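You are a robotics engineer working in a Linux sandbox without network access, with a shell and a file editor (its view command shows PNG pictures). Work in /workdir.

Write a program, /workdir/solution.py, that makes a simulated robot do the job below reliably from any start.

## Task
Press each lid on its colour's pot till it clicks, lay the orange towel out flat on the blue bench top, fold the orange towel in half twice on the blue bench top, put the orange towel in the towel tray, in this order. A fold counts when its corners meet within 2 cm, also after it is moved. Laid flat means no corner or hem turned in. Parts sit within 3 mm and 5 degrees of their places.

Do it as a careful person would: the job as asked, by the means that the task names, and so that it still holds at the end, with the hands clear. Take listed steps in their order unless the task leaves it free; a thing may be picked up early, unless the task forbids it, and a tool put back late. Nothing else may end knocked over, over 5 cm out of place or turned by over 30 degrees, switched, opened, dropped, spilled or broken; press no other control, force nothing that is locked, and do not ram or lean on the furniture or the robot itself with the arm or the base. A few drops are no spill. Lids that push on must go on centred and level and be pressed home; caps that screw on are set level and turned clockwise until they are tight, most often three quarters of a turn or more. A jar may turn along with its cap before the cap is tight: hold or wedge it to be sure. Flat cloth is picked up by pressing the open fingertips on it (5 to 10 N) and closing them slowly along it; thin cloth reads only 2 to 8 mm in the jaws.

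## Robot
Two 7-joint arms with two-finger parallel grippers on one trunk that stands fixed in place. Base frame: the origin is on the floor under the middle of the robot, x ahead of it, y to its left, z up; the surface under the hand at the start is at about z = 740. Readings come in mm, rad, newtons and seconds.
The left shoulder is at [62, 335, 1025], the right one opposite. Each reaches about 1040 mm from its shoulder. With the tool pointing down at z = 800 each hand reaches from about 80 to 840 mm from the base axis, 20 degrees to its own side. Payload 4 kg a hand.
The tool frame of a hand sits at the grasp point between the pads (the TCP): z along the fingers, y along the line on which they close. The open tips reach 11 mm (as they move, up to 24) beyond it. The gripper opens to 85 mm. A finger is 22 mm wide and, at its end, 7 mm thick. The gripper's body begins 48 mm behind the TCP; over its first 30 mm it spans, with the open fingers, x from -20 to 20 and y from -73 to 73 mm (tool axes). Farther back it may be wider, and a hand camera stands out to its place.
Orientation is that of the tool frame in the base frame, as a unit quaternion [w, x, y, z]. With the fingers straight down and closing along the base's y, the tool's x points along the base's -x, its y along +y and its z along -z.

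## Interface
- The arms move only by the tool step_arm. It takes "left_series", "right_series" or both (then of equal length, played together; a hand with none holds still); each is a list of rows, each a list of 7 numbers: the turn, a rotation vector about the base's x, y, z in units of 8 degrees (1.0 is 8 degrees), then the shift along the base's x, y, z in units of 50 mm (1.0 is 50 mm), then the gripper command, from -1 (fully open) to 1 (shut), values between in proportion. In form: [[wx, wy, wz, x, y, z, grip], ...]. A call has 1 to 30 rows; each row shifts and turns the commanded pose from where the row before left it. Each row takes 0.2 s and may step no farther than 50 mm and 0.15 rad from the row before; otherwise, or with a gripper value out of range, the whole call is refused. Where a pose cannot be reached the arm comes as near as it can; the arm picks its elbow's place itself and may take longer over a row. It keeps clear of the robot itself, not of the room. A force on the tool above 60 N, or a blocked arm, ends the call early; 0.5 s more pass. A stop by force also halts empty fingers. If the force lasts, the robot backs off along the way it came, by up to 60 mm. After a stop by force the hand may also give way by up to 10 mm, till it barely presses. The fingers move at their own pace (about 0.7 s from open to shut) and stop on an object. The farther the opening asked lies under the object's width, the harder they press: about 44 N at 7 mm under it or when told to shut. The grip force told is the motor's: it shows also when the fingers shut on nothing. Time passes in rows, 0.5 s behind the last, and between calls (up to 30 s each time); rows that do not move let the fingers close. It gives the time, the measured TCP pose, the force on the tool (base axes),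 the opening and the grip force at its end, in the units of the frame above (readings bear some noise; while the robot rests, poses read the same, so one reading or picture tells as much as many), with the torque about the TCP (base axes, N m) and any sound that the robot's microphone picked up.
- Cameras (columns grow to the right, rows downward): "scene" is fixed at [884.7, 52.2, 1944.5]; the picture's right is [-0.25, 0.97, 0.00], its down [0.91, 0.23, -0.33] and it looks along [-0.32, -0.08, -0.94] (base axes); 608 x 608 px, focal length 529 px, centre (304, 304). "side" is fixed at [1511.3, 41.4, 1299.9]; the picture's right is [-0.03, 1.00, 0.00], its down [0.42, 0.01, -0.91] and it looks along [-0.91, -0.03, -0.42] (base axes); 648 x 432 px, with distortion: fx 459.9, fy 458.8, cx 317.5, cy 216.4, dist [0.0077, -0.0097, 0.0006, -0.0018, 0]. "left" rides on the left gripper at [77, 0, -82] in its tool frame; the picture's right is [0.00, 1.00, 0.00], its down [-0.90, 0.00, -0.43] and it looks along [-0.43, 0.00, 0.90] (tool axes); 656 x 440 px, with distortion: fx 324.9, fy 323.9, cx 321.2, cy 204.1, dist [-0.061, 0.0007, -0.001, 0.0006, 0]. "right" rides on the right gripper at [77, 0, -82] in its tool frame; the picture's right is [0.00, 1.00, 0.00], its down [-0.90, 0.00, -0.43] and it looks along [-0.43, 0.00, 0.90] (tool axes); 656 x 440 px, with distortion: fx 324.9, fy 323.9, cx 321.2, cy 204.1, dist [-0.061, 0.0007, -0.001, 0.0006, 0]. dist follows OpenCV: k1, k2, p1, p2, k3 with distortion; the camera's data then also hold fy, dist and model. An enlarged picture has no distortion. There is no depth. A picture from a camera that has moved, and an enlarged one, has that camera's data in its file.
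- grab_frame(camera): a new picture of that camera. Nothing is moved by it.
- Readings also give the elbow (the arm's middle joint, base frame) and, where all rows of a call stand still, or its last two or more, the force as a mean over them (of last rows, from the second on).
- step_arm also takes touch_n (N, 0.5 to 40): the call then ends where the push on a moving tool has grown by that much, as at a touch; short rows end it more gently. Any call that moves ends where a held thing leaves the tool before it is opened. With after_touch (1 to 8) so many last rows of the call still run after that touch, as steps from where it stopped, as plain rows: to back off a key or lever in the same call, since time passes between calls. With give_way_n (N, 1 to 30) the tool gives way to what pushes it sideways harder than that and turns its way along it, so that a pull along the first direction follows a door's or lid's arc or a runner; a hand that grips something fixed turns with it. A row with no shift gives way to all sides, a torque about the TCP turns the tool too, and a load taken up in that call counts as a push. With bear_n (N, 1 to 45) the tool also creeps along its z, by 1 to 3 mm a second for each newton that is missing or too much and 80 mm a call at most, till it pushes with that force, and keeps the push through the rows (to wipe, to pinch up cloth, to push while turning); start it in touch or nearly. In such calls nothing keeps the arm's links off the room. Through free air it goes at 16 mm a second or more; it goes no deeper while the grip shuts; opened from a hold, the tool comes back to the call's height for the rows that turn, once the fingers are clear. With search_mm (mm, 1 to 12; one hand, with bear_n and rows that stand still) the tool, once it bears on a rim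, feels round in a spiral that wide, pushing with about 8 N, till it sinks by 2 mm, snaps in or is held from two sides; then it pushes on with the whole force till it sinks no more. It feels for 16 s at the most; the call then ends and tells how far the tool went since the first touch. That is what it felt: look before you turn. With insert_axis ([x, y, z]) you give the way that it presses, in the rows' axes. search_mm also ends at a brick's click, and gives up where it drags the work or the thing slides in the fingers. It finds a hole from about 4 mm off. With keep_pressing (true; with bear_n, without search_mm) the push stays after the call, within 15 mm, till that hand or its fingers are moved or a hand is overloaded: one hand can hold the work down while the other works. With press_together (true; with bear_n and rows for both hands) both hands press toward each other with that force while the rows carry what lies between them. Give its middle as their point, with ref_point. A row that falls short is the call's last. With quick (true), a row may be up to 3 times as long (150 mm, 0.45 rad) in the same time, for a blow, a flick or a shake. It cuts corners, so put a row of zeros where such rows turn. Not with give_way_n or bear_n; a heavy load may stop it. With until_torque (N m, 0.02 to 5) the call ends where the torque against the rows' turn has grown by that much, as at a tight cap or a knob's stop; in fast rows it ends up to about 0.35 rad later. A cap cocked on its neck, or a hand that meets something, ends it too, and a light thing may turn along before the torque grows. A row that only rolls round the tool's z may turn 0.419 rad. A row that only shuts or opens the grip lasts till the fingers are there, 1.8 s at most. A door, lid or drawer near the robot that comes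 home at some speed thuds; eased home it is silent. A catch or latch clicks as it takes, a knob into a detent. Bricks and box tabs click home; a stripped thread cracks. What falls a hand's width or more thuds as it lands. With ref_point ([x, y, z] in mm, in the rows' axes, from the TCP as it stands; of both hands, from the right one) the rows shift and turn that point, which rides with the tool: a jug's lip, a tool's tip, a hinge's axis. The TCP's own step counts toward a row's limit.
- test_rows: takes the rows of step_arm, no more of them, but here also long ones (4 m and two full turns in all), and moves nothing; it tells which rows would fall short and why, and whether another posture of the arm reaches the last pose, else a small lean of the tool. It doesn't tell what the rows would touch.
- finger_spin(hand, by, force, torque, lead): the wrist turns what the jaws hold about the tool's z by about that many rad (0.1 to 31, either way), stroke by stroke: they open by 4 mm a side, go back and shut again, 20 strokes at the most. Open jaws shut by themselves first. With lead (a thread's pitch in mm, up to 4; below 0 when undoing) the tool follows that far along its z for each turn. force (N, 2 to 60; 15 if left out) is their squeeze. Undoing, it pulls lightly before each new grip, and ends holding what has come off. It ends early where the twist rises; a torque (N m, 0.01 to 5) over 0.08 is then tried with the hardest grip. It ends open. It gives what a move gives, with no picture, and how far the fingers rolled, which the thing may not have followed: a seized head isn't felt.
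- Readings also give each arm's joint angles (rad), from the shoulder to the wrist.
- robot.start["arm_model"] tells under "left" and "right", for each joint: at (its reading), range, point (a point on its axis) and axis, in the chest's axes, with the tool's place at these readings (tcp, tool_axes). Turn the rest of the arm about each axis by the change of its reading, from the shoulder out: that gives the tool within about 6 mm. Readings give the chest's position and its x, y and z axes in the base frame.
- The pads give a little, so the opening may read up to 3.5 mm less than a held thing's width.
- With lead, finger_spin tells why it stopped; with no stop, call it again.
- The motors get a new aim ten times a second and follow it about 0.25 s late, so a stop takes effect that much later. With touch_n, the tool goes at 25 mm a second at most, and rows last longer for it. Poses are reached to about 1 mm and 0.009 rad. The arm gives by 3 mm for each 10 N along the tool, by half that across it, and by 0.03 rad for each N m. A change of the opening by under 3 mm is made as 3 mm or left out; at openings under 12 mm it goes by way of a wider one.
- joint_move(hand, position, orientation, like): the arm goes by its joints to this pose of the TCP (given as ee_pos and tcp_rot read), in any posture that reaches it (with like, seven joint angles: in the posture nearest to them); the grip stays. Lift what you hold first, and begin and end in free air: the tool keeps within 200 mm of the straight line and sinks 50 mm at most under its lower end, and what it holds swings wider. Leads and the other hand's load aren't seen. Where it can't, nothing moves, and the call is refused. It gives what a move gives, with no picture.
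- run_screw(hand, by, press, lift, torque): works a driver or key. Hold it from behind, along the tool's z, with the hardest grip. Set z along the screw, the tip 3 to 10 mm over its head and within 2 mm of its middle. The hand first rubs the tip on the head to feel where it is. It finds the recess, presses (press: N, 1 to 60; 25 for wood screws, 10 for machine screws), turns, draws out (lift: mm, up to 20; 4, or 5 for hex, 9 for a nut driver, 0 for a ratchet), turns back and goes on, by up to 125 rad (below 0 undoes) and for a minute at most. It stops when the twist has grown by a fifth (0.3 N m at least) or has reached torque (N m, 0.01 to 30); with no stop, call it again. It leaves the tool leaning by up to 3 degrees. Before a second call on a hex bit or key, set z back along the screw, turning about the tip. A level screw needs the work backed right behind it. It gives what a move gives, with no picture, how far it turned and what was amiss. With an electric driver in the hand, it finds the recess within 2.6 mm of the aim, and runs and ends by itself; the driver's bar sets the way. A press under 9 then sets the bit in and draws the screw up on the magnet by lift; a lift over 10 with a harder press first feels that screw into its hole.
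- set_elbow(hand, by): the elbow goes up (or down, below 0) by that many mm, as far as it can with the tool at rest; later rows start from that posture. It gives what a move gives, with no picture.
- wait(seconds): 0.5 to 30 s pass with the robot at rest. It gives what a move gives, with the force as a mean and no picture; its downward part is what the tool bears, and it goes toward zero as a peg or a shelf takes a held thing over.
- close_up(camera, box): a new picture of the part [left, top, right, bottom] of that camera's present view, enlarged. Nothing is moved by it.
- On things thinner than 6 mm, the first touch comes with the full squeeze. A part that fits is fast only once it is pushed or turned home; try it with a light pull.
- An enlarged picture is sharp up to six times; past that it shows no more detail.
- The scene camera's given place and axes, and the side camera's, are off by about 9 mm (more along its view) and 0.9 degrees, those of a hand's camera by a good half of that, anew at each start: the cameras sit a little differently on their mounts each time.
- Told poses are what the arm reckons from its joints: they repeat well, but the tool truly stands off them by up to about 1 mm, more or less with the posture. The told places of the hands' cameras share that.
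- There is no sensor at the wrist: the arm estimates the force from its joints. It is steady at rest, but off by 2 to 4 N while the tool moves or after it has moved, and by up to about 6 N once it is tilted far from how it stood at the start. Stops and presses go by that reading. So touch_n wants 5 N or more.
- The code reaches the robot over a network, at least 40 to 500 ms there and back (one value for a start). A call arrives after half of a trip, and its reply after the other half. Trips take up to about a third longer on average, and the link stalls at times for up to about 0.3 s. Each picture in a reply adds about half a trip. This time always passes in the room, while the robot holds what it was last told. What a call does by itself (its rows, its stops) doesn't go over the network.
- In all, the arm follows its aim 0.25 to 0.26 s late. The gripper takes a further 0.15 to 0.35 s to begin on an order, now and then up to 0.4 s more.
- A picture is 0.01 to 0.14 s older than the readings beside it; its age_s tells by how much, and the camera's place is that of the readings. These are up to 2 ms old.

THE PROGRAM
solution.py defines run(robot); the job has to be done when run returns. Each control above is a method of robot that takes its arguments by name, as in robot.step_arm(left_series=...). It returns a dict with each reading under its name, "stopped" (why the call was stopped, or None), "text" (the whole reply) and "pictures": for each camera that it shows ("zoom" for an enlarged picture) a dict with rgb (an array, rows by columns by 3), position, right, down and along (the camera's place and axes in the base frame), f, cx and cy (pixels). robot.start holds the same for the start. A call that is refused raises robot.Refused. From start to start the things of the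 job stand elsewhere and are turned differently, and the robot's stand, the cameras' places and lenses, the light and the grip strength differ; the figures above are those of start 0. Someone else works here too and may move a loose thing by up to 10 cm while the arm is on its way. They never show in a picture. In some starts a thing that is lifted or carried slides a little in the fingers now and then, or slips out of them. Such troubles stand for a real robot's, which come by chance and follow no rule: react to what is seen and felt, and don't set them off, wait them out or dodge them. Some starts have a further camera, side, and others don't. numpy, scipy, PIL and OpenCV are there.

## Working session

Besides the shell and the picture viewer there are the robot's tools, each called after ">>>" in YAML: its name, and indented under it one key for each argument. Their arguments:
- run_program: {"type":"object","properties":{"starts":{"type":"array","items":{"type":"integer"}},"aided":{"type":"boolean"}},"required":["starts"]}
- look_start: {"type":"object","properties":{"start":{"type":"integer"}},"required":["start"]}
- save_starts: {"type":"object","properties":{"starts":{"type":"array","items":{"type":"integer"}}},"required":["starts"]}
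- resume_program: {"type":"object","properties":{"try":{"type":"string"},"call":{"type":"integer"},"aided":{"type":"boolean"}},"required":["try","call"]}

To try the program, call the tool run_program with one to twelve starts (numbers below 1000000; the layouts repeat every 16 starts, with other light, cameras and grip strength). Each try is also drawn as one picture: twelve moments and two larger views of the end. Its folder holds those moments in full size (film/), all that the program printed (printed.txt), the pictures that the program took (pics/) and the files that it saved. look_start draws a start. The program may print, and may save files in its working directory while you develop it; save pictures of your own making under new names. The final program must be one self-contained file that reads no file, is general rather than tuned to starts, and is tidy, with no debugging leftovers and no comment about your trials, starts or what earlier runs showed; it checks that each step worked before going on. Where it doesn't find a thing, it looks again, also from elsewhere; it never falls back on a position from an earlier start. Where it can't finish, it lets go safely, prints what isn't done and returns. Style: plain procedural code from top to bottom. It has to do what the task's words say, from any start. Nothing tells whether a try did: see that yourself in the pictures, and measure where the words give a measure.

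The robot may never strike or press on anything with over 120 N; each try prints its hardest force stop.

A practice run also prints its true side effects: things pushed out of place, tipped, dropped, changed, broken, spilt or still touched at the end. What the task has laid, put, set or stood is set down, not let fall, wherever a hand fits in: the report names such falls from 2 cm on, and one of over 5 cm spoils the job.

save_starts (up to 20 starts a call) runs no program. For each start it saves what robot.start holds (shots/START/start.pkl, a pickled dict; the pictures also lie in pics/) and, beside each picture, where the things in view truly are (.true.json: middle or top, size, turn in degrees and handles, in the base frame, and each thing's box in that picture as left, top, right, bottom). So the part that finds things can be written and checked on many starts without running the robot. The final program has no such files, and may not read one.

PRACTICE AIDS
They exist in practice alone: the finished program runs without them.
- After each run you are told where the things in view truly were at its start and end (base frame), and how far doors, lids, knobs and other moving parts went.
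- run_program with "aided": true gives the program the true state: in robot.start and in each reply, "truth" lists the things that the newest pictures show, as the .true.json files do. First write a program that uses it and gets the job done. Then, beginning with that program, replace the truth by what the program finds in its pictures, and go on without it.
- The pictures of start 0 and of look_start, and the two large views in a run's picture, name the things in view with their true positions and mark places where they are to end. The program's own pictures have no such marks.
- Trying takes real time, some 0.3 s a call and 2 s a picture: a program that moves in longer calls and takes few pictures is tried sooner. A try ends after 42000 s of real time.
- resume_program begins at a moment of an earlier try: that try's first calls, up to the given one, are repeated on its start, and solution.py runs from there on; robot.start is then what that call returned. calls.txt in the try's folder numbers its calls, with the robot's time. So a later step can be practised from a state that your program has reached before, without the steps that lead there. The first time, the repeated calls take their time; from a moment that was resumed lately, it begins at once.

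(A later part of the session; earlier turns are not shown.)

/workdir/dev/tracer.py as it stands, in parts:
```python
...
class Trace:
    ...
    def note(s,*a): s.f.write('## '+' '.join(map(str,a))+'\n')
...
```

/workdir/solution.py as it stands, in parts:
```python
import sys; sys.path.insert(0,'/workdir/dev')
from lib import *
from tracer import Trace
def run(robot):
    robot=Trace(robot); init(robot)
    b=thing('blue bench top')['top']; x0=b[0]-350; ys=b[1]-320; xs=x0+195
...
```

```bash
mkdir -p /workdir/src && cd /workdir && cat > src/10_motion.py <<'E'
"""Caps the four paint pots, then spreads the towel, folds it twice and lays it in the tray.

Lengths are in mm and angles in degrees, in the base frame. A pose of a hand is an array of seven:
the place of its TCP (3), the lean of its fingers toward x and y (2), its yaw and its opening.
"""
import cv2
import numpy as np
from scipy.optimize import least_squares
from scipy.spatial.transform import Rotation

HANDS = ("left", "right")
OTHER = {"left": "right", "right": "left"}
SHOULDER = {"left": np.array([62.0, 335.0, 1025.0]), "right": np.array([62.0, -335.0, 1025.0])}
UPPER_ARM, FOREARM, HAND_LENGTH = 421.0, 314.0, 310.0
FINGERS_DOWN = np.diag([-1.0, 1.0, -1.0])
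CAMERA_PLACE = np.array([77.0, 0.0, -82.0])
CAMERA_AXIS = np.array([-0.431, 0.0, 0.902])
UP = np.array([0.0, 0.0, 1.0])
BENCH = 740.0
OPEN = 85.0

state = {}   # the robot, its latest reply, and what has been found out about the room
aim = {}     # the commanded pose of each hand
mount = {}   # how each hand camera sits off its told place: a shift and a turn in tool axes


class Trouble(Exception):
    """The job cannot go on."""


# ---------------------------------------------------------------- geometry

def length(vector):
    return float(np.linalg.norm(vector))


def unit(vector):
    return np.asarray(vector, float) / max(length(vector), 1e-9)


def heading(angle):
    return np.array([np.cos(np.radians(angle)), np.sin(np.radians(angle))])


def angle_of(vector):
    return float(np.degrees(np.arctan2(vector[1], vector[0])))


def wrap(angle, period=360):
    return (angle + period / 2) % period - period / 2


def bearing(hand, place):
    """The direction from the hand's shoulder to a place."""
    return angle_of(np.asarray(place)[:2] - SHOULDER[hand][:2])


def pose(place, z, yaw, opening, lean=(0, 0)):
    return np.array([place[0], place[1], z, lean[0], lean[1], yaw, opening], float)


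def shifted(old, shift=(0, 0, 0), opening=None):
    new = old.copy()
    new[:len(shift)] += shift
    if opening is not None:
        new[6] = opening
    return new


def tool_axes(at):
    lean = Rotation.from_rotvec([at[4], -at[3], 0], degrees=True)
    return (lean * Rotation.from_euler("z", at[5], degrees=True)).as_matrix() @ FINGERS_DOWN


def tip_reach(opening):
    """How far the fingertips stand beyond the TCP."""
    return np.sqrt(57.15 ** 2 - (opening / 2 - 6) ** 2) - 32.85


def within_reach(hand, at):
    """Whether the arm gets there with its elbow up, neither stretched out nor too bent at the wrist."""
    fingers = tool_axes(at)[:, 2]
    wrist = at[:3] - HAND_LENGTH * fingers - SHOULDER[hand]
    far = length(wrist)
    if not 230 < far < 700:
        return False
    bend = np.arccos((FOREARM ** 2 + far ** 2 - UPPER_ARM ** 2) / (2 * FOREARM * far))
    rise = np.arctan2(wrist[2], length(wrist[:2])) - bend
    forearm = np.append(unit(wrist[:2]) * np.cos(rise), np.sin(rise))
    return forearm @ fingers > np.cos(np.radians(103))


def leant_out(hand, at):
    """The pose with its fingers leant away from the shoulder as far as reaching it takes."""
    outward = heading(bearing(hand, at))
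    for lean in range(0, 80, 2):
        new = shifted(at, [0, 0, 0, *(lean * outward)])
        if within_reach(hand, new):
            return new
    return at


def easy_yaw(hand, place, closing):
    """Of the two yaws that close the fingers along a direction, the one that turns the wrist less."""
    middle = bearing(hand, place) + 180
    return middle + wrap(angle_of(closing) - 90 - middle, 180)


# ---------------------------------------------------------------- motion

def reading(hand, name):
    return np.array(state["reply"][hand + "_" + name], float)


def measured_axes(hand):
    return Rotation.from_quat(np.roll(reading(hand, "tcp_rot"), -1)).as_matrix()


def adopt_measured_pose(hand):
    axes = measured_axes(hand)
    lean = unit(axes[:2, 2]) * np.degrees(np.arccos(np.clip(-axes[2, 2], -1, 1)))
    upright = Rotation.from_rotvec([-lean[1], lean[0], 0], degrees=True).as_matrix() @ axes
    yaw = aim[hand][5] + wrap(angle_of(-upright[:, 0]) - aim[hand][5])
    aim[hand] = np.array([*reading(hand, "ee_pos"), *lean, yaw, aim[hand][6]])


def row_between(old, new):
    turn = Rotation.from_matrix(tool_axes(new) @ tool_axes(old).T).as_rotvec(degrees=True)
    grip = np.clip(1 - 2 * new[6] / OPEN, -1, 1)
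    return [float(value) for value in (*(turn / 8), *((new[:3] - old[:3]) / 50), grip)]


def move(*legs, step=45.0, **options):
    """Moves through the legs, each a dict of poses by hand; tells whether the end was reached."""
    hands = [hand for hand in HANDS if any(hand in leg for leg in legs)]
    track = [{hand: aim[hand] for hand in hands}]
    for leg in legs:
        start = track[-1]
        change = {hand: leg.get(hand, start[hand]) - start[hand] for hand in hands}
        rows = max(max(length(way[:3]) / leg.get("step", step), (length(way[3:5]) + abs(way[5])) / 8)
                   for way in change.values())
        rows = max(1, int(np.ceil(rows - 1e-6)))
        for row in range(1, rows + 1):
            track.append({hand: shifted(start[hand], way[:6] * row / rows, start[hand][6] + way[6])
                          for hand, way in change.items()})
    state["told"] = ""
    for first in range(0, len(track) - 1, 30):
        part = track[first:first + 31]
        series = {hand + "_series": [row_between(old[hand], new[hand]) for old, new in zip(part, part[1:])]
                  for hand in hands}
        state["reply"] = state["robot"].step_arm(**series, **options)
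        state["told"] += state["reply"]["text"]
        aim.update(part[-1])
        cut_short = bool(state["reply"]["stopped"]) or "out of reach" in state["reply"]["text"]
        if cut_short or "bear_n" in options:
            for hand in hands:
                adopt_measured_pose(hand)
        if cut_short:
            return False
    return True


def set_opening(hands, opening):
    move({hand: shifted(aim[hand], opening=opening) for hand in hands})


def swing_to(hand, at):
    """Goes to a pose in free air by the joints, which also brings the elbow up."""
    posture = [-np.radians(bearing(hand, at)), 0.45, 0.0, 1.5, 0.0, 1.2, 0.0]
    orientation = np.roll(Rotation.from_matrix(tool_axes(at)).as_quat(), 1)
    try:
        state["reply"] = state["robot"].joint_move(
            hand=hand, position=at[:3].tolist(), orientation=orientation.tolist(), like=posture)
    except state["robot"].Refused:
        return False
    aim[hand] = shifted(at, opening=aim[hand][6])
    adopt_measured_pose(hand)
    return length(aim[hand][:3] - at[:3]) < 10


def travel(hand, to, height=870.0):
    """Takes an empty hand to a pose, crossing the bench at a safe height."""
    def raised(at):
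        return leant_out(hand, shifted(at, [0, 0, max(0.0, height - at[2])]))

    legs = [{hand: raised(aim[hand])}] if aim[hand][2] < height - 1 else []
    legs += [{hand: raised(to)}] if to[2] < height - 1 else []
    if move(*legs, {hand: to}):
        return True
    move({hand: shifted(aim[hand], [0, 0, max(0.0, 930 - aim[hand][2])])})
    above = raised(shifted(to, [0, 0, max(0.0, 930 - to[2])]))
    return swing_to(hand, above) and move({hand: to})


def rest_pose(hand):
    place = SHOULDER[hand][:2] + [380, np.sign(SHOULDER[hand][1]) * 110]
    return pose(place, 1000, 180, OPEN)


def park(hand):
    travel(hand, rest_pose(hand))


def take_over(robot):
    """Starts both arms off from their resting places with the elbows up."""
    state.clear()
    state.update(robot=robot, reply=robot.start, told="")
    for hand in HANDS:
        aim[hand] = pose((0, 0), 0, 180, OPEN)
        mount[hand] = np.zeros(6)
        adopt_measured_pose(hand)
    for hand in HANDS:
        if not swing_to(hand, rest_pose(hand)):
            park(hand)
E
cat > src/20_seeing.py <<'E'


# ---------------------------------------------------------------- seeing

def view_pose(hand, target, distance, turn=0.0):
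    """The pose whose camera looks at a point from that distance, as steeply as the arm's reach lets it."""
    outward = bearing(hand, target)
    for extra in range(0, 60, 3):
        lean = 20 * heading(outward + turn) + extra * heading(outward)
        at = pose((0, 0), 0, outward + 180 + turn, OPEN, lean)
        at[:3] = target - tool_axes(at) @ (CAMERA_PLACE + distance * CAMERA_AXIS)
        if within_reach(hand, at):
            break
    return at


def snap(hand):
    """A picture from the hand's camera, with the camera's place and axes put right."""
    move({hand: aim[hand]})
    picture = state["robot"].grab_frame(camera=hand)["pictures"][hand]
    tool = measured_axes(hand)
    told_axes = np.column_stack([picture["right"], picture["down"], picture["along"]])
    smooth = cv2.GaussianBlur(picture["rgb"], (0, 0), 0.8).astype(np.float32) / 255
    return {
        "hand": hand, "tool": tool, "rgb": smooth, "hsv": cv2.cvtColor(smooth, cv2.COLOR_RGB2HSV),
        "place": np.array(picture["position"]) + tool @ mount[hand][:3],
        "axes": Rotation.from_rotvec(tool @ mount[hand][3:]).as_matrix() @ told_axes,
        "lens": np.array([[picture["f"], 0, picture["cx"]],
                          [0, picture.get("fy", picture["f"]), picture["cy"]], [0, 0, 1]], float),
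        "distortion": np.array(picture.get("dist", np.zeros(5)), float)}


def look(hand, place, z, distance, turn=0.0):
    travel(hand, view_pose(hand, np.array([place[0], place[1], z]), distance, turn))
    return snap(hand)


def on_level(view, pixels, z):
    """Where the rays through these pixels meet the level z."""
    flat = cv2.undistortPoints(np.reshape(pixels, (-1, 1, 2)).astype(float), view["lens"], view["distortion"])
    rays = np.column_stack([flat[:, 0], np.ones(len(flat))]) @ view["axes"].T
    return view["place"][:2] + rays[:, :2] * (z - view["place"][2]) / np.minimum(rays[:, 2:], -0.05)


def outlines(mask, least_area):
    found = cv2.findContours(mask.astype(np.uint8), cv2.RETR_EXTERNAL, cv2.CHAIN_APPROX_NONE)[0]
    return [outline[:, 0] for outline in found if cv2.contourArea(outline) > least_area]


def tinted(hsv, hue, spread, least_saturation):
    return (np.abs(wrap(hsv[..., 0] - hue)) < spread) & (hsv[..., 1] > least_saturation) & (hsv[..., 2] > 0.1)


def fit_circle(points):
    """Centre, radius and scatter of the circle through some points."""
    middle = points.mean(0)
    offsets = points - middle
    terms = np.column_stack([2 * offsets, np.ones(len(points))])
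    centre = middle + np.linalg.lstsq(terms, (offsets ** 2).sum(1), rcond=None)[0][:2]
    radii = np.linalg.norm(points - centre, axis=1)
    return centre, radii.mean(), radii.std()
E
cat > src/30_lids.py <<'E'


# ---------------------------------------------------------------- pots and lids

PAINTS = {"red": (1, 10, 0.42), "yellow": (50, 12, 0.55), "green": (110, 30, 0.35), "purple": (270, 28, 0.35)}
POT_TOP, PAINT_RADIUS = BENCH + 46, 17.9
LID_MIDDLE, LID_RADIUS = BENCH + 6, 24.5
POT_SIDE_SPOTS = [(480, -420), (720, -420), (420, -620), (650, -620), (450, -220), (720, -220)]


def discs(view, colour, z, radius, tolerance):
    """Centres of the round patches of a colour that would have about that radius at the level z."""
    mask = tinted(view["hsv"], *PAINTS[colour]).astype(np.uint8)
    centres = []
    for outline in outlines(cv2.morphologyEx(mask, cv2.MORPH_OPEN, np.ones((3, 3))), 120):
        centre, size, scatter = fit_circle(on_level(view, outline, z))
        if abs(size / radius - 1) < tolerance and scatter < 0.055 * radius:
            centres.append(centre)
    return centres


def nearest(places, to, within):
    close = [place for place in places if length(place - to) < within]
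    return min(close, key=lambda place: length(place - to)) if close else None


def note_lids(view):
    """Remembers the lids that lie on the bench in this view; gives those seen."""
    seen = {}
    for colour in PAINTS:
        for centre in discs(view, colour, LID_MIDDLE, LID_RADIUS + 0.7, 0.09):
            if all(length(centre - pot) > 45 for pot in state["pots"].values()):
                seen[colour] = centre
    state["lids"].update(seen)
    return seen


def find_pots():
    pots = state["pots"] = {}
    for turn in (0, 70, -70):
        for spot in POT_SIDE_SPOTS:
            view = look("right", spot, POT_TOP, 420, turn)
            for colour in PAINTS:
                for centre in discs(view, colour, POT_TOP, PAINT_RADIUS, 0.13):
                    pots.setdefault(colour, centre)
            if len(pots) == len(PAINTS):
                return
    raise Trouble("not all pots were found")


def calibrate(hand, viewpoints):
    """Finds how a hand's camera sits on its mount by looking at the open pots from several sides.

    The right hand also measures where the pots stand; the left one takes their places as given.
    """
    colours = list(PAINTS)
    pots = np.array([state["pots"][colour] for colour in colours])
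    sightings = []
    for count, (offset, distance, turn) in enumerate(viewpoints, 1):
        view = look(hand, pots.mean(0) + offset, POT_TOP, distance, turn)
        for index, colour in enumerate(colours):
            centre = nearest(discs(view, colour, POT_TOP, PAINT_RADIUS, 0.15), pots[index], 35)
            if centre is not None:
                sightings.append((index, view, np.append(centre, POT_TOP) - view["place"]))
        if count >= 4 and len(sightings) >= 13:
            break
    if len(sightings) < 6:
        raise Trouble(f"the {hand} camera does not see the pots")

    def misfit(guess):
        misses = [guess[:3] / 20, guess[3:6] * 40, guess[6:] * (0.001 if hand == "right" else 10)]
        for index, view, ray in sightings:
            place = view["place"] + view["tool"] @ guess[:3]
            ray = Rotation.from_rotvec(view["tool"] @ guess[3:6]).apply(ray)
            hit = place + ray * (POT_TOP - place[2]) / ray[2]
            misses.append(hit[:2] - pots[index] - guess[6:].reshape(-1, 2)[index])
        return np.concatenate(misses)

    best = least_squares(misfit, np.zeros(6 + pots.size), x_scale="jac", loss="soft_l1").x
    note('calib', hand, len(sightings), np.round(best[:3], 1), np.round(np.degrees(best[3:6]), 2), 'rms', misfit(best)[14:].std().round(2), np.round(pots + best[6:].reshape(-1, 2), 1).tolist())  #dev
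    mount[hand] = best[:6]
    state["pots"] = dict(zip(colours, pots + best[6:].reshape(-1, 2)))


def survey():
    find_pots()
    calibrate("right", [((0, 0), 240, -90), ((0, 0), 300, 0), ((0, 0), 240, 90), ((0, 90), 200, 80),
                        ((0, -90), 200, -80), ((70, 0), 200, 40), ((-70, 0), 200, -40)])
    park("right")
    move({"right": shifted(aim["right"], [-120, -130, 0])})
    calibrate("left", [((0, 0), 330, 0), ((0, 40), 220, -50), ((0, 0), 260, 60), ((-40, 60), 190, 10),
                       ((60, 60), 250, -20), ((0, 100), 280, 30), ((-60, 0), 300, -60)])
    park("left")


def find_lid(colour):
    """Looks round until the lid is seen on the bench: where it lay last, then all over this side."""
    spots = [state["lids"].pop(colour)] if colour in state["lids"] else []
    for turn in (0, 70, -70):
        for spot in spots + POT_SIDE_SPOTS:
            if colour in note_lids(look("right", spot, BENCH, 430, turn)):
                return
    raise Trouble(f"the {colour} lid was not found")


def lid_grip(colour):
    """The pose that takes a lid by its rim with the most room for the fingers.

    A far lid is reached by leaning about the closing line, which keeps it level between the pads.
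    """
    lid = state["lids"][colour]
    pots = np.array(list(state["pots"].values()))
    middle, along = pots.mean(0), np.linalg.svd(pots - pots.mean(0))[2][0]
    rack = [(middle + along * way, 32, 42) for way in np.arange(-140, 141, 20)]
    others = [(place, LID_RADIUS, 42) for name, place in state["lids"].items() if name != colour]
    obstacles = rack + others + [(pot, LID_RADIUS + 8, 68) for pot in pots]
    choices = []
    for turn in range(-90, 91, 10):
        yaw = bearing("right", lid) + 180 + turn
        closing, across = heading(yaw + 90), heading(yaw + 180)
        room = min(length(np.maximum(np.abs([(place - lid) @ closing, (place - lid) @ across]) - [span, 11], 0))
                   - radius for place, radius, span in obstacles)
        for lean in range(0, 46, 3):
            at = pose(lid, BENCH + 2.5 + 11 * np.sin(np.radians(lean)), yaw, 64, lean * across)
            at[:3] -= tool_axes(at)[:, 2] * tip_reach(2 * LID_RADIUS)
            if within_reach("right", at) and within_reach("right", shifted(at, [0, 0, 90])):
                choices.append((min(room, 15) - 0.3 * lean - 0.02 * abs(turn), at))
                break
    if not choices:
        raise Trouble(f"the {colour} lid is out of reach")
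    return max(choices, key=lambda choice: choice[0])[1]


def holds_lid():
    return abs(reading("right", "gripper_width") - 2 * LID_RADIUS + 1.5) < 4


def pick_lid(colour):
    """Takes a lid off the bench; gives the pose it was taken in, or None."""
    if colour not in state["lids"]:
        find_lid(colour)
    for _ in range(3):
        expected = state["lids"][colour]
        travel("right", shifted(lid_grip(colour), [0, 0, 90], OPEN))
        if colour not in note_lids(snap("right")):
            if not any(colour in note_lids(look("right", expected, BENCH, 240, turn)) for turn in (60, -60)):
                find_lid(colour)
        if length(state["lids"][colour] - expected) < 15:
            break
    grip = lid_grip(colour)
    note('lid', colour, np.round(state['lids'][colour], 1), np.round(grip, 1))  #dev
    travel("right", shifted(grip, [0, 0, 18]), height=grip[2] + 70)
    if move({"right": grip}, step=5, touch_n=10):
        set_opening(["right"], 0)
        if holds_lid():
            return grip
        set_opening(["right"], grip[6])
    move({"right": shifted(aim["right"], [0, 0, 90])})
    return None


def press_down(most):
    """Pushes down in small steps until something clicks or the push has grown to that many newtons."""
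    for _ in range(14):
        if "click" in state["told"] or reading("right", "ft_force")[2] > most:
            break
        if not move({"right": shifted(aim["right"], [0, 0, -2.5])}, step=1.25):
            break
    return "click" in state["told"]


def cap_pot(colour):
    """One attempt to put a lid on its pot; tells whether it clicked."""
    grip = pick_lid(colour)
    if grip is None:
        return False
    lid, pot = state["lids"][colour], state["pots"][colour]
    turn = wrap(bearing("right", pot) - bearing("right", lid))
    spin = Rotation.from_euler("z", turn, degrees=True).as_matrix()[:2, :2]
    seat = pose(pot + spin @ (grip[:2] - lid), grip[2] + POT_TOP - BENCH, grip[5] + turn, 0, spin @ grip[3:5])
    lifted = shifted(aim["right"], [0, 0, POT_TOP - BENCH + 14])
    aside = shifted(seat, [*(45 * heading(seat[5])), 22])
    move({"right": lifted}, {"right": aside}, step=30)
    seen = nearest(discs(snap("right"), colour, POT_TOP, PAINT_RADIUS, 0.1), pot, 120)
    note('pot', colour, np.round(pot, 1), seen)  #dev
    if seen is not None and length(seen - pot) > 2:
        seat = shifted(seat, seen - pot)
        state["pots"][colour] = seen
    clicked = False
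    if holds_lid() and move({"right": shifted(seat, [0, 0, 14])}, {"right": shifted(seat, [0, 0, 3])}, step=15):
        move({"right": shifted(seat, [0, 0, -14])}, step=2, touch_n=6)
        clicked = press_down(46)
        adopt_pose = aim["right"].copy()
        adopt_pose[2] = reading("right", "ee_pos")[2]
        move({"right": adopt_pose})
    set_opening(["right"], grip[6])
    move({"right": shifted(aim["right"], [0, 0, 70])})
    del state["lids"][colour]
    return clicked


def cap_pots():
    state["lids"] = {}
    for colour in PAINTS:
        if not any(cap_pot(colour) for _ in range(1)):
            note('NOT CAPPED', colour)  #dev
    park("right")
E
cat > src/90_run.py <<'E'


def run(robot):
    robot = Trace(robot); globals()['note'] = robot.note  #dev
    take_over(robot)
    survey()
    cap_pots()
E
cat > build.py <<'E'
"""build.py [final] [runfile]: joins src/*.py into solution.py"""
import sys,glob,re
final='final' in sys.argv
alt=[a for a in sys.argv[1:] if a.endswith('.py')]
files=sorted(glob.glob('/workdir/src/[0-9]*.py'))
text=''.join(open(f).read() for f in files)+''.join('\n\n'+open(f).read() for f in alt)
if final: text=''.join(l for l in text.splitlines(True) if not l.rstrip().endswith('#dev'))
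else: text=text.replace('import cv2\n',"import sys; sys.path.insert(0,'/workdir/dev')\nfrom tracer import Trace\nnote=lambda *a:None\nimport cv2\n",1)
open('/workdir/solution.py','w').write(text)
compile(text,'solution.py','exec'); print(len(text.splitlines()),'lines')
E
python3 build.py && python3 - <<'E'
import sys; sys.path.insert(0,'/workdir')
import solution as s, numpy as np
for strip in [(420,-250),(570,-450),(520,-400),(420,-400)]:
    for off,d,t in [((0, 0), 330, 0), ((0, 40), 220, -50), ((0, 0), 260, 60), ((-40, 60), 190, 10)]:
        p=s.view_pose('left',np.array([strip[0]+off[0],strip[1]+off[1],786.]),d,t); print(strip,np.round(p),s.within_reach('left',p), 'tipz',round((p[:3]+s.tool_axes(p)@[0,0,11])[2]))
E
```

```text
492 lines
(420, -250) [ 413. -239. 1011.   10.  -17.  121.   85.] True tipz 1001
(420, -250) [ 427. -188.  902.   -6.  -19.   73.   85.] True tipz 891
(420, -250) [ 401. -250.  941.   20.    1.  181.   85.] True tipz 931
(420, -250) [ 363. -170.  872.   13.  -15.  131.   85.] True tipz 861
(570, -450) [ 526. -382.  996.   21.  -32.  123.   85.] True tipz 987
(570, -450) [ 552. -355.  888.    6.  -37.   74.   85.] True tipz 880
(570, -450) [ 514. -392.  920.   35.  -22.  183.   85.] True tipz 912
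(570, -450) [ 505. -360.  867.   18.  -22.  133.   85.] True tipz 857
(520, -400) [ 489. -350. 1003.   17.  -27.  122.   85.] True tipz 994
(520, -400) [ 513. -318.  896.    1.  -29.   73.   85.] True tipz 886
(520, -400) [ 476. -360.  931.   30.  -15.  182.   85.] True tipz 922
(520, -400) [ 463. -321.  872.   13.  -15.  132.   85.] True tipz 861
(420, -400) [ 404. -368. 1008.   11.  -23.  116.   85.] True tipz 999
(420, -400) [ 423. -328.  899.   -5.  -24.   67.   85.] True tipz 889
(420, -400) [ 387. -370.  936.   25.  -12.  176.   85.] True tipz 926
(420, -400) [ 365. -319.  872.   12.  -16.  125.   85.] True tipz 861
```

>>> run_program:
  starts: [0,1,2,3,4,7,8,10,13,15]
  aided: true

```text
start 0: the program ran to its end; ended at 225 s after 154 calls; force stops 0; side effects: none; picture: runs/007_start0/film.png
truly, at the start (base frame, mm): red pot lid middle [600.0, -494.0, 746.0], turned -144.0 degrees; yellow pot lid middle [489.0, -548.0, 746.0], turned -126.0 degrees; green pot lid middle [332.0, -488.0, 746.0], turned 11.0 degrees; purple pot lid middle [433.0, -651.0, 746.0], turned 5.0 degrees; orange towel middle [563.0, -28.0, 757.0], its own corners [[536.0, -58.0, 741.0], [634.0, -135.0, 743.0], [642.0, -44.0, 741.0], [527.0, 131.0, 741.0]], 31% lying open; blue bench top top [680.0, -100.0, 740.0], turned -90.0 degrees; tray top [636.0, 304.0, 744.0], turned -97.0 degrees; towel tray middle [636.0, 304.0, 757.0], turned -97.0 degrees
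truly, at the end (base frame, mm): red pot lid middle [406.0, -400.0, 783.0], turned -137.0 degrees; yellow pot lid middle [482.0, -400.0, 783.0], turned -111.0 degrees; green pot lid middle [558.0, -400.0, 783.0], turned 33.0 degrees; purple pot lid middle [634.0, -400.0, 783.0], turned 39.0 degrees; orange towel middle [563.0, -28.0, 757.0], its own corners [[536.0, -58.0, 741.0], [634.0, -135.0, 743.0], [642.0, -44.0, 741.0], [527.0, 131.0, 741.0]], 31% lying open; blue bench top top [680.0, -100.0, 740.0], turned -90.0 degrees; tray top [636.0, 304.0, 744.0], turned -97.0 degrees; towel tray middle [636.0, 304.0, 757.0], turned -97.0 degrees

start 1: the program ran to its end; ended at 207 s after 152 calls; force stops 0; side effects: none; picture: runs/007_start1/film.png
truly, at the start (base frame, mm): red pot lid middle [498.0, -451.0, 746.0], turned -143.0 degrees; yellow pot lid middle [761.0, -437.0, 746.0], turned 164.0 degrees; green pot lid middle [372.0, -310.0, 746.0], turned 126.0 degrees; purple pot lid middle [460.0, -354.0, 746.0], turned -104.0 degrees; orange towel middle [543.0, 25.0, 758.0], its own corners [[528.0, -24.0, 741.0], [603.0, -65.0, 762.0], [643.0, 60.0, 741.0], [446.0, 154.0, 741.0]], 26% lying open; blue bench top top [680.0, 50.0, 740.0], turned -90.0 degrees; tray top [537.0, 434.0, 744.0], turned -109.0 degrees; towel tray middle [537.0, 434.0, 757.0], turned -109.0 degrees
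truly, at the end (base frame, mm): red pot lid middle [406.0, -250.0, 783.0], turned -115.0 degrees; yellow pot lid middle [482.0, -250.0, 785.0], turned -177.0 degrees; green pot lid middle [558.0, -250.0, 783.0], turned 130.0 degrees; purple pot lid middle [428.0, -414.0, 746.0], turned -92.0 degrees; orange towel middle [543.0, 25.0, 758.0], its own corners [[528.0, -24.0, 741.0], [603.0, -65.0, 762.0], [643.0, 60.0, 741.0], [446.0, 154.0, 741.0]], 26% lying open; blue bench top top [680.0, 50.0, 740.0], turned -90.0 degrees; tray top [537.0, 434.0, 744.0], turned -109.0 degrees; towel tray middle [537.0, 434.0, 757.0], turned -109.0 degrees

start 2: the program ran to its end; ended at 216 s after 149 calls; force stops 0; side effects: none; picture: runs/007_start2/film.png
truly, at the start (base frame, mm): red pot lid middle [431.0, -436.0, 746.0], turned 5.0 degrees; yellow pot lid middle [819.0, -179.0, 746.0], turned 13.0 degrees; green pot lid middle [610.0, -366.0, 746.0], turned -86.0 degrees; purple pot lid middle [599.0, -488.0, 746.0], turned 81.0 degrees; orange towel middle [607.0, 52.0, 758.0], its own corners [[592.0, 24.0, 741.0], [704.0, -25.0, 754.0], [681.0, 62.0, 744.0], [508.0, 205.0, 741.0]], 30% lying open; blue bench top top [680.0, 50.0, 740.0], turned -90.0 degrees; tray top [600.0, 435.0, 744.0], turned -78.0 degrees
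truly, at the end (base frame, mm): red pot lid middle [406.0, -250.0, 785.0], turned 42.0 degrees; yellow pot lid middle [740.0, -186.0, 746.0], turned 42.0 degrees; green pot lid middle [558.0, -250.0, 785.0], turned -72.0 degrees; purple pot lid middle [634.0, -250.0, 783.0], turned 109.0 degrees; orange towel middle [607.0, 52.0, 758.0], its own corners [[592.0, 24.0, 741.0], [704.0, -25.0, 754.0], [681.0, 62.0, 744.0], [508.0, 205.0, 741.0]], 30% lying open; blue bench top top [680.0, 50.0, 740.0], turned -90.0 degrees; tray top [600.0, 435.0, 744.0], turned -78.0 degrees; towel tray middle [600.0, 435.0, 757.0], turned -78.0 degrees

start 3: the program ran to its end; ended at 212 s after 160 calls; force stops 0; side effects: none; picture: runs/007_start3/film.png
truly, at the start (base frame, mm): red pot lid middle [631.0, -178.0, 746.0], turned 45.0 degrees; yellow pot lid middle [507.0, -486.0, 746.0], turned -10.0 degrees; green pot lid middle [360.0, -393.0, 746.0], turned 75.0 degrees; purple pot lid middle [351.0, -485.0, 746.0], turned -122.0 degrees; orange towel middle [548.0, 20.0, 758.0], its own corners [[542.0, 2.0, 741.0], [555.0, -84.0, 748.0], [647.0, -23.0, 767.0], [589.0, 148.0, 741.0]], 25% lying open; blue bench top top [580.0, 50.0, 740.0], turned -90.0 degrees; tray top [439.0, 381.0, 744.0], turned -79.0 degrees; towel tray middle [439.0, 381.0, 757.0], turned -79.0 degrees
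truly, at the end (base frame, mm): red pot lid middle [306.0, -250.0, 783.0], turned 46.0 degrees; yellow pot lid middle [382.0, -250.0, 783.0], turned 22.0 degrees; green pot lid middle [458.0, -250.0, 783.0], turned 96.0 degrees; purple pot lid middle [534.0, -250.0, 783.0], turned -86.0 degrees; orange towel middle [548.0, 20.0, 758.0], its own corners [[542.0, 2.0, 741.0], [555.0, -84.0, 748.0], [647.0, -23.0, 767.0], [589.0, 148.0, 741.0]], 25% lying open; blue bench top top [580.0, 50.0, 740.0], turned -90.0 degrees; tray top [439.0, 381.0, 744.0], turned -79.0 degrees; towel tray middle [439.0, 381.0, 757.0], turned -79.0 degrees

start 4: the program ran to its end; ended at 217 s after 154 calls; force stops 0; side effects: none; picture: runs/007_start4/film.png
truly, at the start (base frame, mm): red pot lid middle [694.0, -304.0, 746.0], turned -39.0 degrees; yellow pot lid middle [335.0, -465.0, 746.0], turned -63.0 degrees; green pot lid middle [338.0, -373.0, 746.0], turned -167.0 degrees; purple pot lid middle [452.0, -411.0, 746.0], turned 47.0 degrees; orange towel middle [583.0, -15.0, 757.0], its own corners [[570.0, -38.0, 741.0], [593.0, -122.0, 756.0], [676.0, -27.0, 741.0], [590.0, 126.0, 741.0]], 28% lying open; blue bench top top [630.0, 0.0, 740.0], turned -90.0 degrees; tray top [594.0, 427.0, 744.0], turned -110.0 degrees; towel tray middle [594.0, 427.0, 757.0], turned -110.0 degrees
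truly, at the end (base frame, mm): red pot lid middle [356.0, -300.0, 783.0], turned -37.0 degrees; yellow pot lid middle [432.0, -300.0, 783.0], turned -31.0 degrees; green pot lid middle [508.0, -300.0, 783.0], turned -156.0 degrees; purple pot lid middle [584.0, -300.0, 783.0], turned 61.0 degrees; orange towel middle [583.0, -15.0, 757.0], its own corners [[570.0, -38.0, 741.0], [593.0, -122.0, 756.0], [676.0, -27.0, 741.0], [590.0, 126.0, 741.0]], 28% lying open; blue bench top top [630.0, 0.0, 740.0], turned -90.0 degrees; tray top [594.0, 427.0, 744.0], turned -110.0 degrees; towel tray middle [594.0, 427.0, 757.0], turned -110.0 degrees

start 7: the program ran to its end; ended at 235 s after 160 calls; force stops 0; side effects: none; picture: runs/007_start7/film.png
truly, at the start (base frame, mm): red pot lid middle [575.0, -395.0, 746.0], turned -95.0 degrees; yellow pot lid middle [826.0, -334.0, 746.0], turned -10.0 degrees; green pot lid middle [630.0, -537.0, 746.0], turned 75.0 degrees; purple pot lid middle [419.0, -382.0, 746.0], turned 176.0 degrees; orange towel middle [576.0, 68.0, 756.0], its own corners [[563.0, 50.0, 741.0], [583.0, -34.0, 753.0], [650.0, 58.0, 741.0], [552.0, 213.0, 741.0]], 28% lying open; blue bench top top [680.0, 0.0, 740.0], turned -90.0 degrees; tray top [626.0, 357.0, 744.0], turned -102.0 degrees; towel tray middle [626.0, 357.0, 757.0], turned -102.0 degrees
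truly, at the end (base frame, mm): red pot lid middle [406.0, -300.0, 783.0], turned -82.0 degrees; yellow pot lid middle [482.0, -300.0, 783.0], turned -4.0 degrees; green pot lid middle [558.0, -300.0, 783.0], turned 104.0 degrees; purple pot lid middle [634.0, -300.0, 783.0], turned -169.0 degrees; orange towel middle [576.0, 68.0, 756.0], its own corners [[563.0, 50.0, 741.0], [583.0, -34.0, 753.0], [650.0, 58.0, 741.0], [552.0, 213.0, 741.0]], 28% lying open; blue bench top top [680.0, 0.0, 740.0], turned -90.0 degrees; tray top [626.0, 357.0, 744.0], turned -102.0 degrees; towel tray middle [626.0, 357.0, 757.0], turned -102.0 degrees

start 8: the program ran to its end; ended at 224 s after 163 calls; force stops 0; side effects: none; picture: runs/007_start8/film.png
truly, at the start (base frame, mm): red pot lid middle [741.0, -435.0, 746.0], turned 127.0 degrees; yellow pot lid middle [644.0, -541.0, 746.0], turned 89.0 degrees; green pot lid middle [291.0, -541.0, 746.0], turned 87.0 degrees; purple pot lid middle [446.0, -523.0, 746.0], turned 172.0 degrees; orange towel middle [520.0, -45.0, 757.0], its own corners [[506.0, -64.0, 741.0], [517.0, -148.0, 755.0], [611.0, -63.0, 741.0], [531.0, 110.0, 741.0]], 26% lying open; blue bench top top [580.0, -100.0, 740.0], turned -90.0 degrees; tray top [529.0, 254.0, 744.0], turned -66.0 degrees; towel tray middle [529.0, 254.0, 757.0], turned -66.0 degrees
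truly, at the end (base frame, mm): red pot lid middle [306.0, -400.0, 783.0], turned 118.0 degrees; yellow pot lid middle [382.0, -400.0, 783.0], turned 91.0 degrees; green pot lid middle [458.0, -400.0, 783.0], turned 119.0 degrees; purple pot lid middle [534.0, -400.0, 783.0], turned -163.0 degrees; orange towel middle [520.0, -45.0, 757.0], its own corners [[506.0, -64.0, 741.0], [517.0, -148.0, 755.0], [611.0, -63.0, 741.0], [531.0, 110.0, 741.0]], 26% lying open; blue bench top top [580.0, -100.0, 740.0], turned -90.0 degrees; tray top [529.0, 254.0, 744.0], turned -66.0 degrees; towel tray middle [529.0, 254.0, 757.0], turned -66.0 degrees

start 10: the program ran to its end; ended at 210 s after 154 calls; force stops 0; side effects: none; picture: runs/007_start10/film.png
truly, at the start (base frame, mm): red pot lid middle [668.0, -519.0, 746.0], turned -130.0 degrees; yellow pot lid middle [880.0, -292.0, 746.0], turned 36.0 degrees; green pot lid middle [554.0, -595.0, 746.0], turned -128.0 degrees; purple pot lid middle [539.0, -485.0, 746.0], turned 51.0 degrees; orange towel middle [585.0, -89.0, 757.0], its own corners [[602.0, -108.0, 741.0], [659.0, -170.0, 758.0], [666.0, -44.0, 741.0], [489.0, 5.0, 741.0]], 28% lying open; blue bench top top [730.0, -50.0, 740.0], turned -90.0 degrees; tray top [673.0, 253.0, 744.0], turned -90.0 degrees; towel tray middle [673.0, 253.0, 757.0], turned -90.0 degrees
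truly, at the end (base frame, mm): red pot lid middle [456.0, -350.0, 783.0], turned -115.0 degrees; yellow pot lid middle [532.0, -350.0, 783.0], turned 25.0 degrees; green pot lid middle [608.0, -350.0, 783.0], turned -104.0 degrees; purple pot lid middle [684.0, -350.0, 783.0], turned 77.0 degrees; orange towel middle [585.0, -89.0, 757.0], its own corners [[602.0, -108.0, 741.0], [659.0, -170.0, 758.0], [666.0, -44.0, 741.0], [489.0, 5.0, 741.0]], 28% lying open; blue bench top top [730.0, -50.0, 740.0], turned -90.0 degrees; tray top [673.0, 253.0, 744.0], turned -90.0 degrees; towel tray middle [673.0, 253.0, 757.0], turned -90.0 degrees

start 13: the program ran to its end; ended at 192 s after 151 calls; force stops 0; side effects: none; picture: runs/007_start13/film.png
truly, at the start (base frame, mm): red pot lid middle [518.0, -576.0, 746.0], turned -148.0 degrees; yellow pot lid middle [845.0, -486.0, 746.0], turned 39.0 degrees; green pot lid middle [459.0, -674.0, 746.0], turned 31.0 degrees; purple pot lid middle [602.0, -605.0, 746.0], turned -131.0 degrees; orange towel middle [627.0, -103.0, 758.0], its own corners [[620.0, -126.0, 741.0], [646.0, -210.0, 767.0], [718.0, -147.0, 741.0], [619.0, 33.0, 741.0]], 27% lying open; blue bench top top [730.0, -150.0, 740.0], turned -90.0 degrees; tray top [572.0, 151.0, 744.0], turned -86.0 degrees; towel tray middle [572.0, 151.0, 757.0], turned -86.0 degrees
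truly, at the end (base frame, mm): red pot lid middle [456.0, -450.0, 783.0], turned -137.0 degrees; yellow pot lid middle [532.0, -450.0, 783.0], turned 36.0 degrees; green pot lid middle [608.0, -450.0, 783.0], turned 60.0 degrees; purple pot lid middle [684.0, -450.0, 785.0], turned -118.0 degrees; orange towel middle [627.0, -103.0, 758.0], its own corners [[620.0, -126.0, 741.0], [646.0, -210.0, 767.0], [718.0, -147.0, 741.0], [619.0, 33.0, 741.0]], 27% lying open; blue bench top top [730.0, -150.0, 740.0], turned -90.0 degrees; tray top [572.0, 151.0, 744.0], turned -86.0 degrees; towel tray middle [572.0, 151.0, 757.0], turned -86.0 degrees

start 15: the program ran to its end; ended at 203 s after 137 calls; force stops 0; side effects: none; picture: runs/007_start15/film.png
truly, at the start (base frame, mm): red pot lid middle [550.0, -444.0, 746.0], turned 176.0 degrees; yellow pot lid middle [780.0, -360.0, 746.0], turned -9.0 degrees; green pot lid middle [622.0, -565.0, 746.0], turned 50.0 degrees; purple pot lid middle [449.0, -507.0, 746.0], turned -26.0 degrees; orange towel middle [552.0, -63.0, 760.0], its own corners [[544.0, -91.0, 741.0], [605.0, -151.0, 746.0], [630.0, -51.0, 741.0], [457.0, 72.0, 741.0]], 28% lying open; blue bench top top [680.0, -50.0, 740.0], turned -90.0 degrees; tray top [598.0, 358.0, 744.0], turned -63.0 degrees; towel tray middle [598.0, 358.0, 757.0], turned -63.0 degrees
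truly, at the end (base frame, mm): red pot lid middle [406.0, -350.0, 783.0], turned -174.0 degrees; yellow pot lid middle [482.0, -350.0, 783.0], turned -9.0 degrees; green pot lid middle [602.0, -537.0, 746.0], turned 49.0 degrees; purple pot lid middle [634.0, -350.0, 783.0], turned -2.0 degrees; orange towel middle [552.0, -63.0, 760.0], its own corners [[544.0, -91.0, 741.0], [605.0, -151.0, 746.0], [630.0, -51.0, 741.0], [457.0, 72.0, 741.0]], 28% lying open; blue bench top top [680.0, -50.0, 740.0], turned -90.0 degrees; tray top [598.0, 358.0, 744.0], turned -63.0 degrees; towel tray middle [598.0, 358.0, 757.0], turned -63.0 degrees
```

```bash
cd /workdir/runs && grep -h "^## calib" 007_*/trace.txt | cut -c1-200; for s in 1 2 13 15; do echo "=== $s"; grep -n "^## \(lid\|pot\|NOT\)\|!!\|REFUSED\|pot lid" 007_start$s/trace.txt | grep -v "changed by as much" | cut -c1-190 | tail -n +5 | awk '!/pot lid/ || /746/ || /78[35]/' | head -40; done
```

```text
## calib right 14 [-5.2  1.8  8.5] [ 0.2  -0.7  -0.23] rms 0.12 [[406.9, -401.5], [482.8, -401.4], [558.6, -401.1], [634.4, -400.9]]
## calib left 15 [ 5.5  3.2 -1.8] [ 0.09 -0.16 -0.05] rms 0.51 [[406.9, -401.5], [482.8, -401.3], [558.6, -401.1], [634.4, -400.8]]
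## calib right 14 [ 8.8 -6.2  2.4] [ 0.25  0.33 -0.1 ] rms 0.13 [[405.1, -249.1], [481.2, -249.4], [557.1, -249.2], [633.0, -249.3]]
## calib left 14 [-4.9  2.3  2.3] [0.8  0.2  0.23] rms 0.44 [[405.1, -249.1], [481.2, -249.4], [557.2, -249.2], [633.0, -249.3]]
## calib right 14 [  6.3  -7.9 -11.7] [-0.05  0.03 -0.18] rms 0.08 [[455.7, -349.0], [531.6, -349.1], [607.6, -349.1], [683.6, -349.1]]
## calib left 15 [ 2.  -0.2 -3.7] [ 0.16 -0.03 -0.27] rms 0.5 [[455.7, -349.0], [531.7, -349.2], [607.6, -349.1], [683.6, -349.1]]
## calib right 14 [ 1.3  2.6 -4. ] [-0.5  -0.11 -0.16] rms 0.09 [[457.2, -449.8], [533.4, -450.0], [609.6, -450.0], [685.7, -450.1]]
## calib left 14 [  6.8   2.  -10.4] [ 0.62 -0.16  0.24] rms 0.63 [[457.2, -449.8], [533.3, -450.0], [609.6, -450.0], [685.7, -450.1]]
## calib right 14 [ 6.1 -1.2 -1.8] [-0.6   0.31  0.78] rms 0.11 [[404.6, -349.1], [480.9, -349.2], [557.1, -349.1], [633.1, -349.3]]
## calib left 15 [ 3.8 -0.5  0.4] [-0.68 -0.07  0.26] rms 0.67 [[404.6, -349.1], [480.9, -349.2], [557.1, -349.2], [633.1, -349.3]]
## calib right 15 [  3.9   0.1 -10.9] [ 0.23  0.07 -0.22] rms 0.11 [[407.5, -249.9], [483.8, -249.7], [560.0, -249.4], [636.2, -249.1]]
## calib left 15 [ 1.2 -0.7 -0.3] [0.72 0.13 0.17] rms 1.02 [[407.5, -249.9], [483.8, -249.7], [560.0, -249.4], [636.2, -249.1]]
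## calib right 14 [ 4.1 -1.5 -0.7] [ 0.16 -0.54 -0.11] rms 0.08 [[306.8, -250.4], [383.0, -250.5], [459.1, -250.4], [535.2, -250.5]]
## calib left 15 [3.2 1.  6.3] [ 0.2  -0.02  0.48] rms 0.55 [[306.8, -250.4], [383.0, -250.5], [459.1, -250.4], [535.1, -250.5]]
## calib right 14 [ 0.4 -3.9 -0.2] [ 0.21 -0.12  0.14] rms 0.1 [[357.3, -301.2], [433.3, -301.5], [509.3, -301.4], [585.2, -301.5]]
## calib left 15 [ 7.5  3.4 -1.9] [ 0.6   0.21 -0.61] rms 0.96 [[357.3, -301.2], [433.2, -301.5], [509.2, -301.4], [585.2, -301.4]]
## calib right 14 [-6.7 -1.4  5.3] [ 0.15 -0.4   0.17] rms 0.06 [[404.7, -300.8], [480.6, -301.0], [556.4, -301.0], [632.4, -301.2]]
## calib left 14 [-5.4 -1.  -1.7] [-1.14 -0.33  0.15] rms 0.63 [[404.7, -300.8], [480.6, -301.0], [556.5, -301.0], [632.4, -301.2]]
## calib right 14 [ 3.3  2.8 -4.7] [ 0.23  0.05 -0.05] rms 0.05 [[305.7, -399.2], [381.7, -399.4], [457.7, -399.3], [533.6, -399.5]]
## calib left 15 [-1.  -5.3  6.6] [ 0.22  0.05 -0.1 ] rms 0.52 [[305.7, -399.2], [381.7, -399.4], [457.7, -399.4], [533.6, -399.5]]
=== 1
93:## lid red [ 495.9 -450.7] [ 495.9 -450.7  763.7    0.    -0.   165.1   64. ]
100:     red pot lid ([498.0, -452.0, 746.0], 0)
108:## pot red [ 405.1 -249.1] [ 405.53167358 -249.98455971]
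115:     red pot lid ([406.0, -250.0, 785.0], 0)
128:     !! heard: snap
129:     red pot lid ([406.0, -250.0, 783.0], 0)
154:## NOT CAPPED red
180:## lid yellow [ 759.7 -437.2] [ 757.5 -436.9  764.8    5.9   -0.9  171.7   64. ]
187:     yellow pot lid ([761.0, -436.0, 746.0], 0)
195:## pot yellow [ 481.2 -249.4] [ 481.83100013 -250.17970747]
243:     yellow pot lid ([482.0, -250.0, 785.0], 0)
246:## NOT CAPPED yellow
252:## lid green [ 371.2 -311.4] [ 371.2 -311.4  763.7    0.     0.   244.4   64. ]
259:     green pot lid ([371.0, -310.0, 746.0], 0)
266:## pot green [ 557.2 -249.2] [ 558.02938901 -249.91027274]
292:     !! heard: snap
293:     green pot lid ([558.0, -250.0, 783.0], 1)
304:     green pot lid ([558.0, -250.0, 783.0], 0)
315:## NOT CAPPED green
321:## lid purple [ 458.2 -353.5] [ 458.2 -353.5  763.7    0.     0.   197.3   64. ]
324:     purple pot lid ([431.0, -408.0, 746.0], 0)
327:     purple pot lid ([428.0, -414.0, 746.0], 0)
334:## NOT CAPPED purple
=== 2
93:## lid red [ 431.3 -435.5] [ 431.3 -435.5  763.7    0.    -0.   164.8   64. ]
107:## pot red [ 407.5 -249.9] [ 407.79479864 -249.03919524]
123:     red pot lid ([406.0, -250.0, 785.0], 1)
154:     red pot lid ([406.0, -250.0, 785.0], 0)
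157:## NOT CAPPED red
173:## lid yellow [ 820.2 -179.4] [ 813.8 -180.7  766.1   17.6    3.6  191.6   64. ]
180:     yellow pot lid ([819.0, -180.0, 746.0], 0)
183:     !! stopped in row 6 (right hand): the held thing left the tool; the commanded pose is now the measured one
184:     yellow pot lid ([740.0, -186.0, 746.0], 0)
188:## pot yellow [ 483.8 -249.7] None
193:## NOT CAPPED yellow
199:## lid green [ 611.  -365.9] [ 611.  -365.9  763.7    0.    -0.   176.8   64. ]
212:## pot green [ 560.  -249.4] [ 559.74607954 -249.25677948]
230:     green pot lid ([559.0, -250.0, 785.0], 1)
258:     green pot lid ([558.0, -250.0, 785.0], 0)
261:## NOT CAPPED green
267:## lid purple [ 599.5 -487.5] [ 599.5 -487.5  763.7    0.    -0.   164.2   64. ]
280:## pot purple [ 636.2 -249.1] [ 635.58013866 -249.2631467 ]
299:     purple pot lid ([635.0, -250.0, 785.0], 2)
309:     !! heard: snap
310:     purple pot lid ([634.0, -250.0, 783.0], 0)
329:## NOT CAPPED purple
=== 13
73:## lid red [ 518.5 -576.1] [ 518.5 -576.1  763.7    0.    -0.   152.2   64. ]
86:## pot red [ 457.2 -449.8] [ 457.13224583 -450.60660975]
101:     red pot lid ([456.0, -450.0, 785.0], 0)
112:     !! heard: snap
113:     red pot lid ([456.0, -450.0, 783.0], 0)
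134:## NOT CAPPED red
150:## lid yellow [ 845.7 -486.8] [ 838.2 -485.4  766.3   20.6   -4.   169.    64. ]
157:     yellow pot lid ([845.0, -487.0, 746.0], 0)
165:## pot yellow [ 533.3 -450. ] [ 533.53799384 -450.35922449]
172:     yellow pot lid ([532.0, -450.0, 785.0], 0)
180:     !! heard: snap
181:     yellow pot lid ([532.0, -450.0, 783.0], 0)
204:## NOT CAPPED yellow
210:## lid green [ 458.5 -674.6] [ 458.5 -674.6  763.7    0.    -0.   139.4   64. ]
217:     green pot lid ([458.0, -675.0, 746.0], 0)
225:## pot green [ 609.6 -450. ] [ 609.10746196 -450.55053494]
240:     green pot lid ([609.0, -450.0, 785.0], 0)
250:     !! heard: snap
251:     green pot lid ([608.0, -450.0, 783.0], 0)
272:## NOT CAPPED green
278:## lid purple [ 601.9 -604.8] [ 601.9 -604.8  763.7    0.    -0.   153.4   64. ]
292:## pot purple [ 685.7 -450.1] [ 685.10887087 -450.57505762]
342:     purple pot lid ([684.0, -450.0, 785.0], 0)
345:## NOT CAPPED purple
=== 15
78:## lid red [ 547.3 -442.3] [ 547.3 -442.3  763.7    0.    -0.   127.5   64. ]
85:     red pot lid ([549.0, -445.0, 746.0], 0)
92:## pot red [ 404.6 -349.1] None
108:     red pot lid ([406.0, -351.0, 785.0], 0)
118:     !! heard: snap
119:     red pot lid ([406.0, -350.0, 783.0], 0)
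140:## NOT CAPPED red
156:## lid yellow [ 777.9 -359.9] [ 7.757e+02 -3.598e+02  7.648e+02  6.000e+00 -2.000e-01  1.780e+02
164:     yellow pot lid ([780.0, -361.0, 746.0], 0)
171:## pot yellow [ 480.9 -349.2] [ 481.07513836 -349.04816278]
187:     yellow pot lid ([483.0, -350.0, 785.0], 1)
197:     !! heard: snap
198:     yellow pot lid ([482.0, -350.0, 783.0], 0)
219:## NOT CAPPED yellow
225:## lid green [ 618.8 -563.9] [ 618.8 -563.9  763.7    0.    -0.   157.7   64. ]
228:     green pot lid ([608.0, -514.0, 746.0], 0)
237:     green pot lid ([602.0, -537.0, 746.0], 0)
240:## NOT CAPPED green
246:## lid purple [ 446.6 -505.6] [ 446.6 -505.6  763.7    0.    -0.   156.1   64. ]
259:## pot purple [ 633.1 -349.3] [ 633.04236624 -349.22232597]
293:     !! heard: snap
294:     purple pot lid ([634.0, -350.0, 783.0], 0)
309:## NOT CAPPED purple
```

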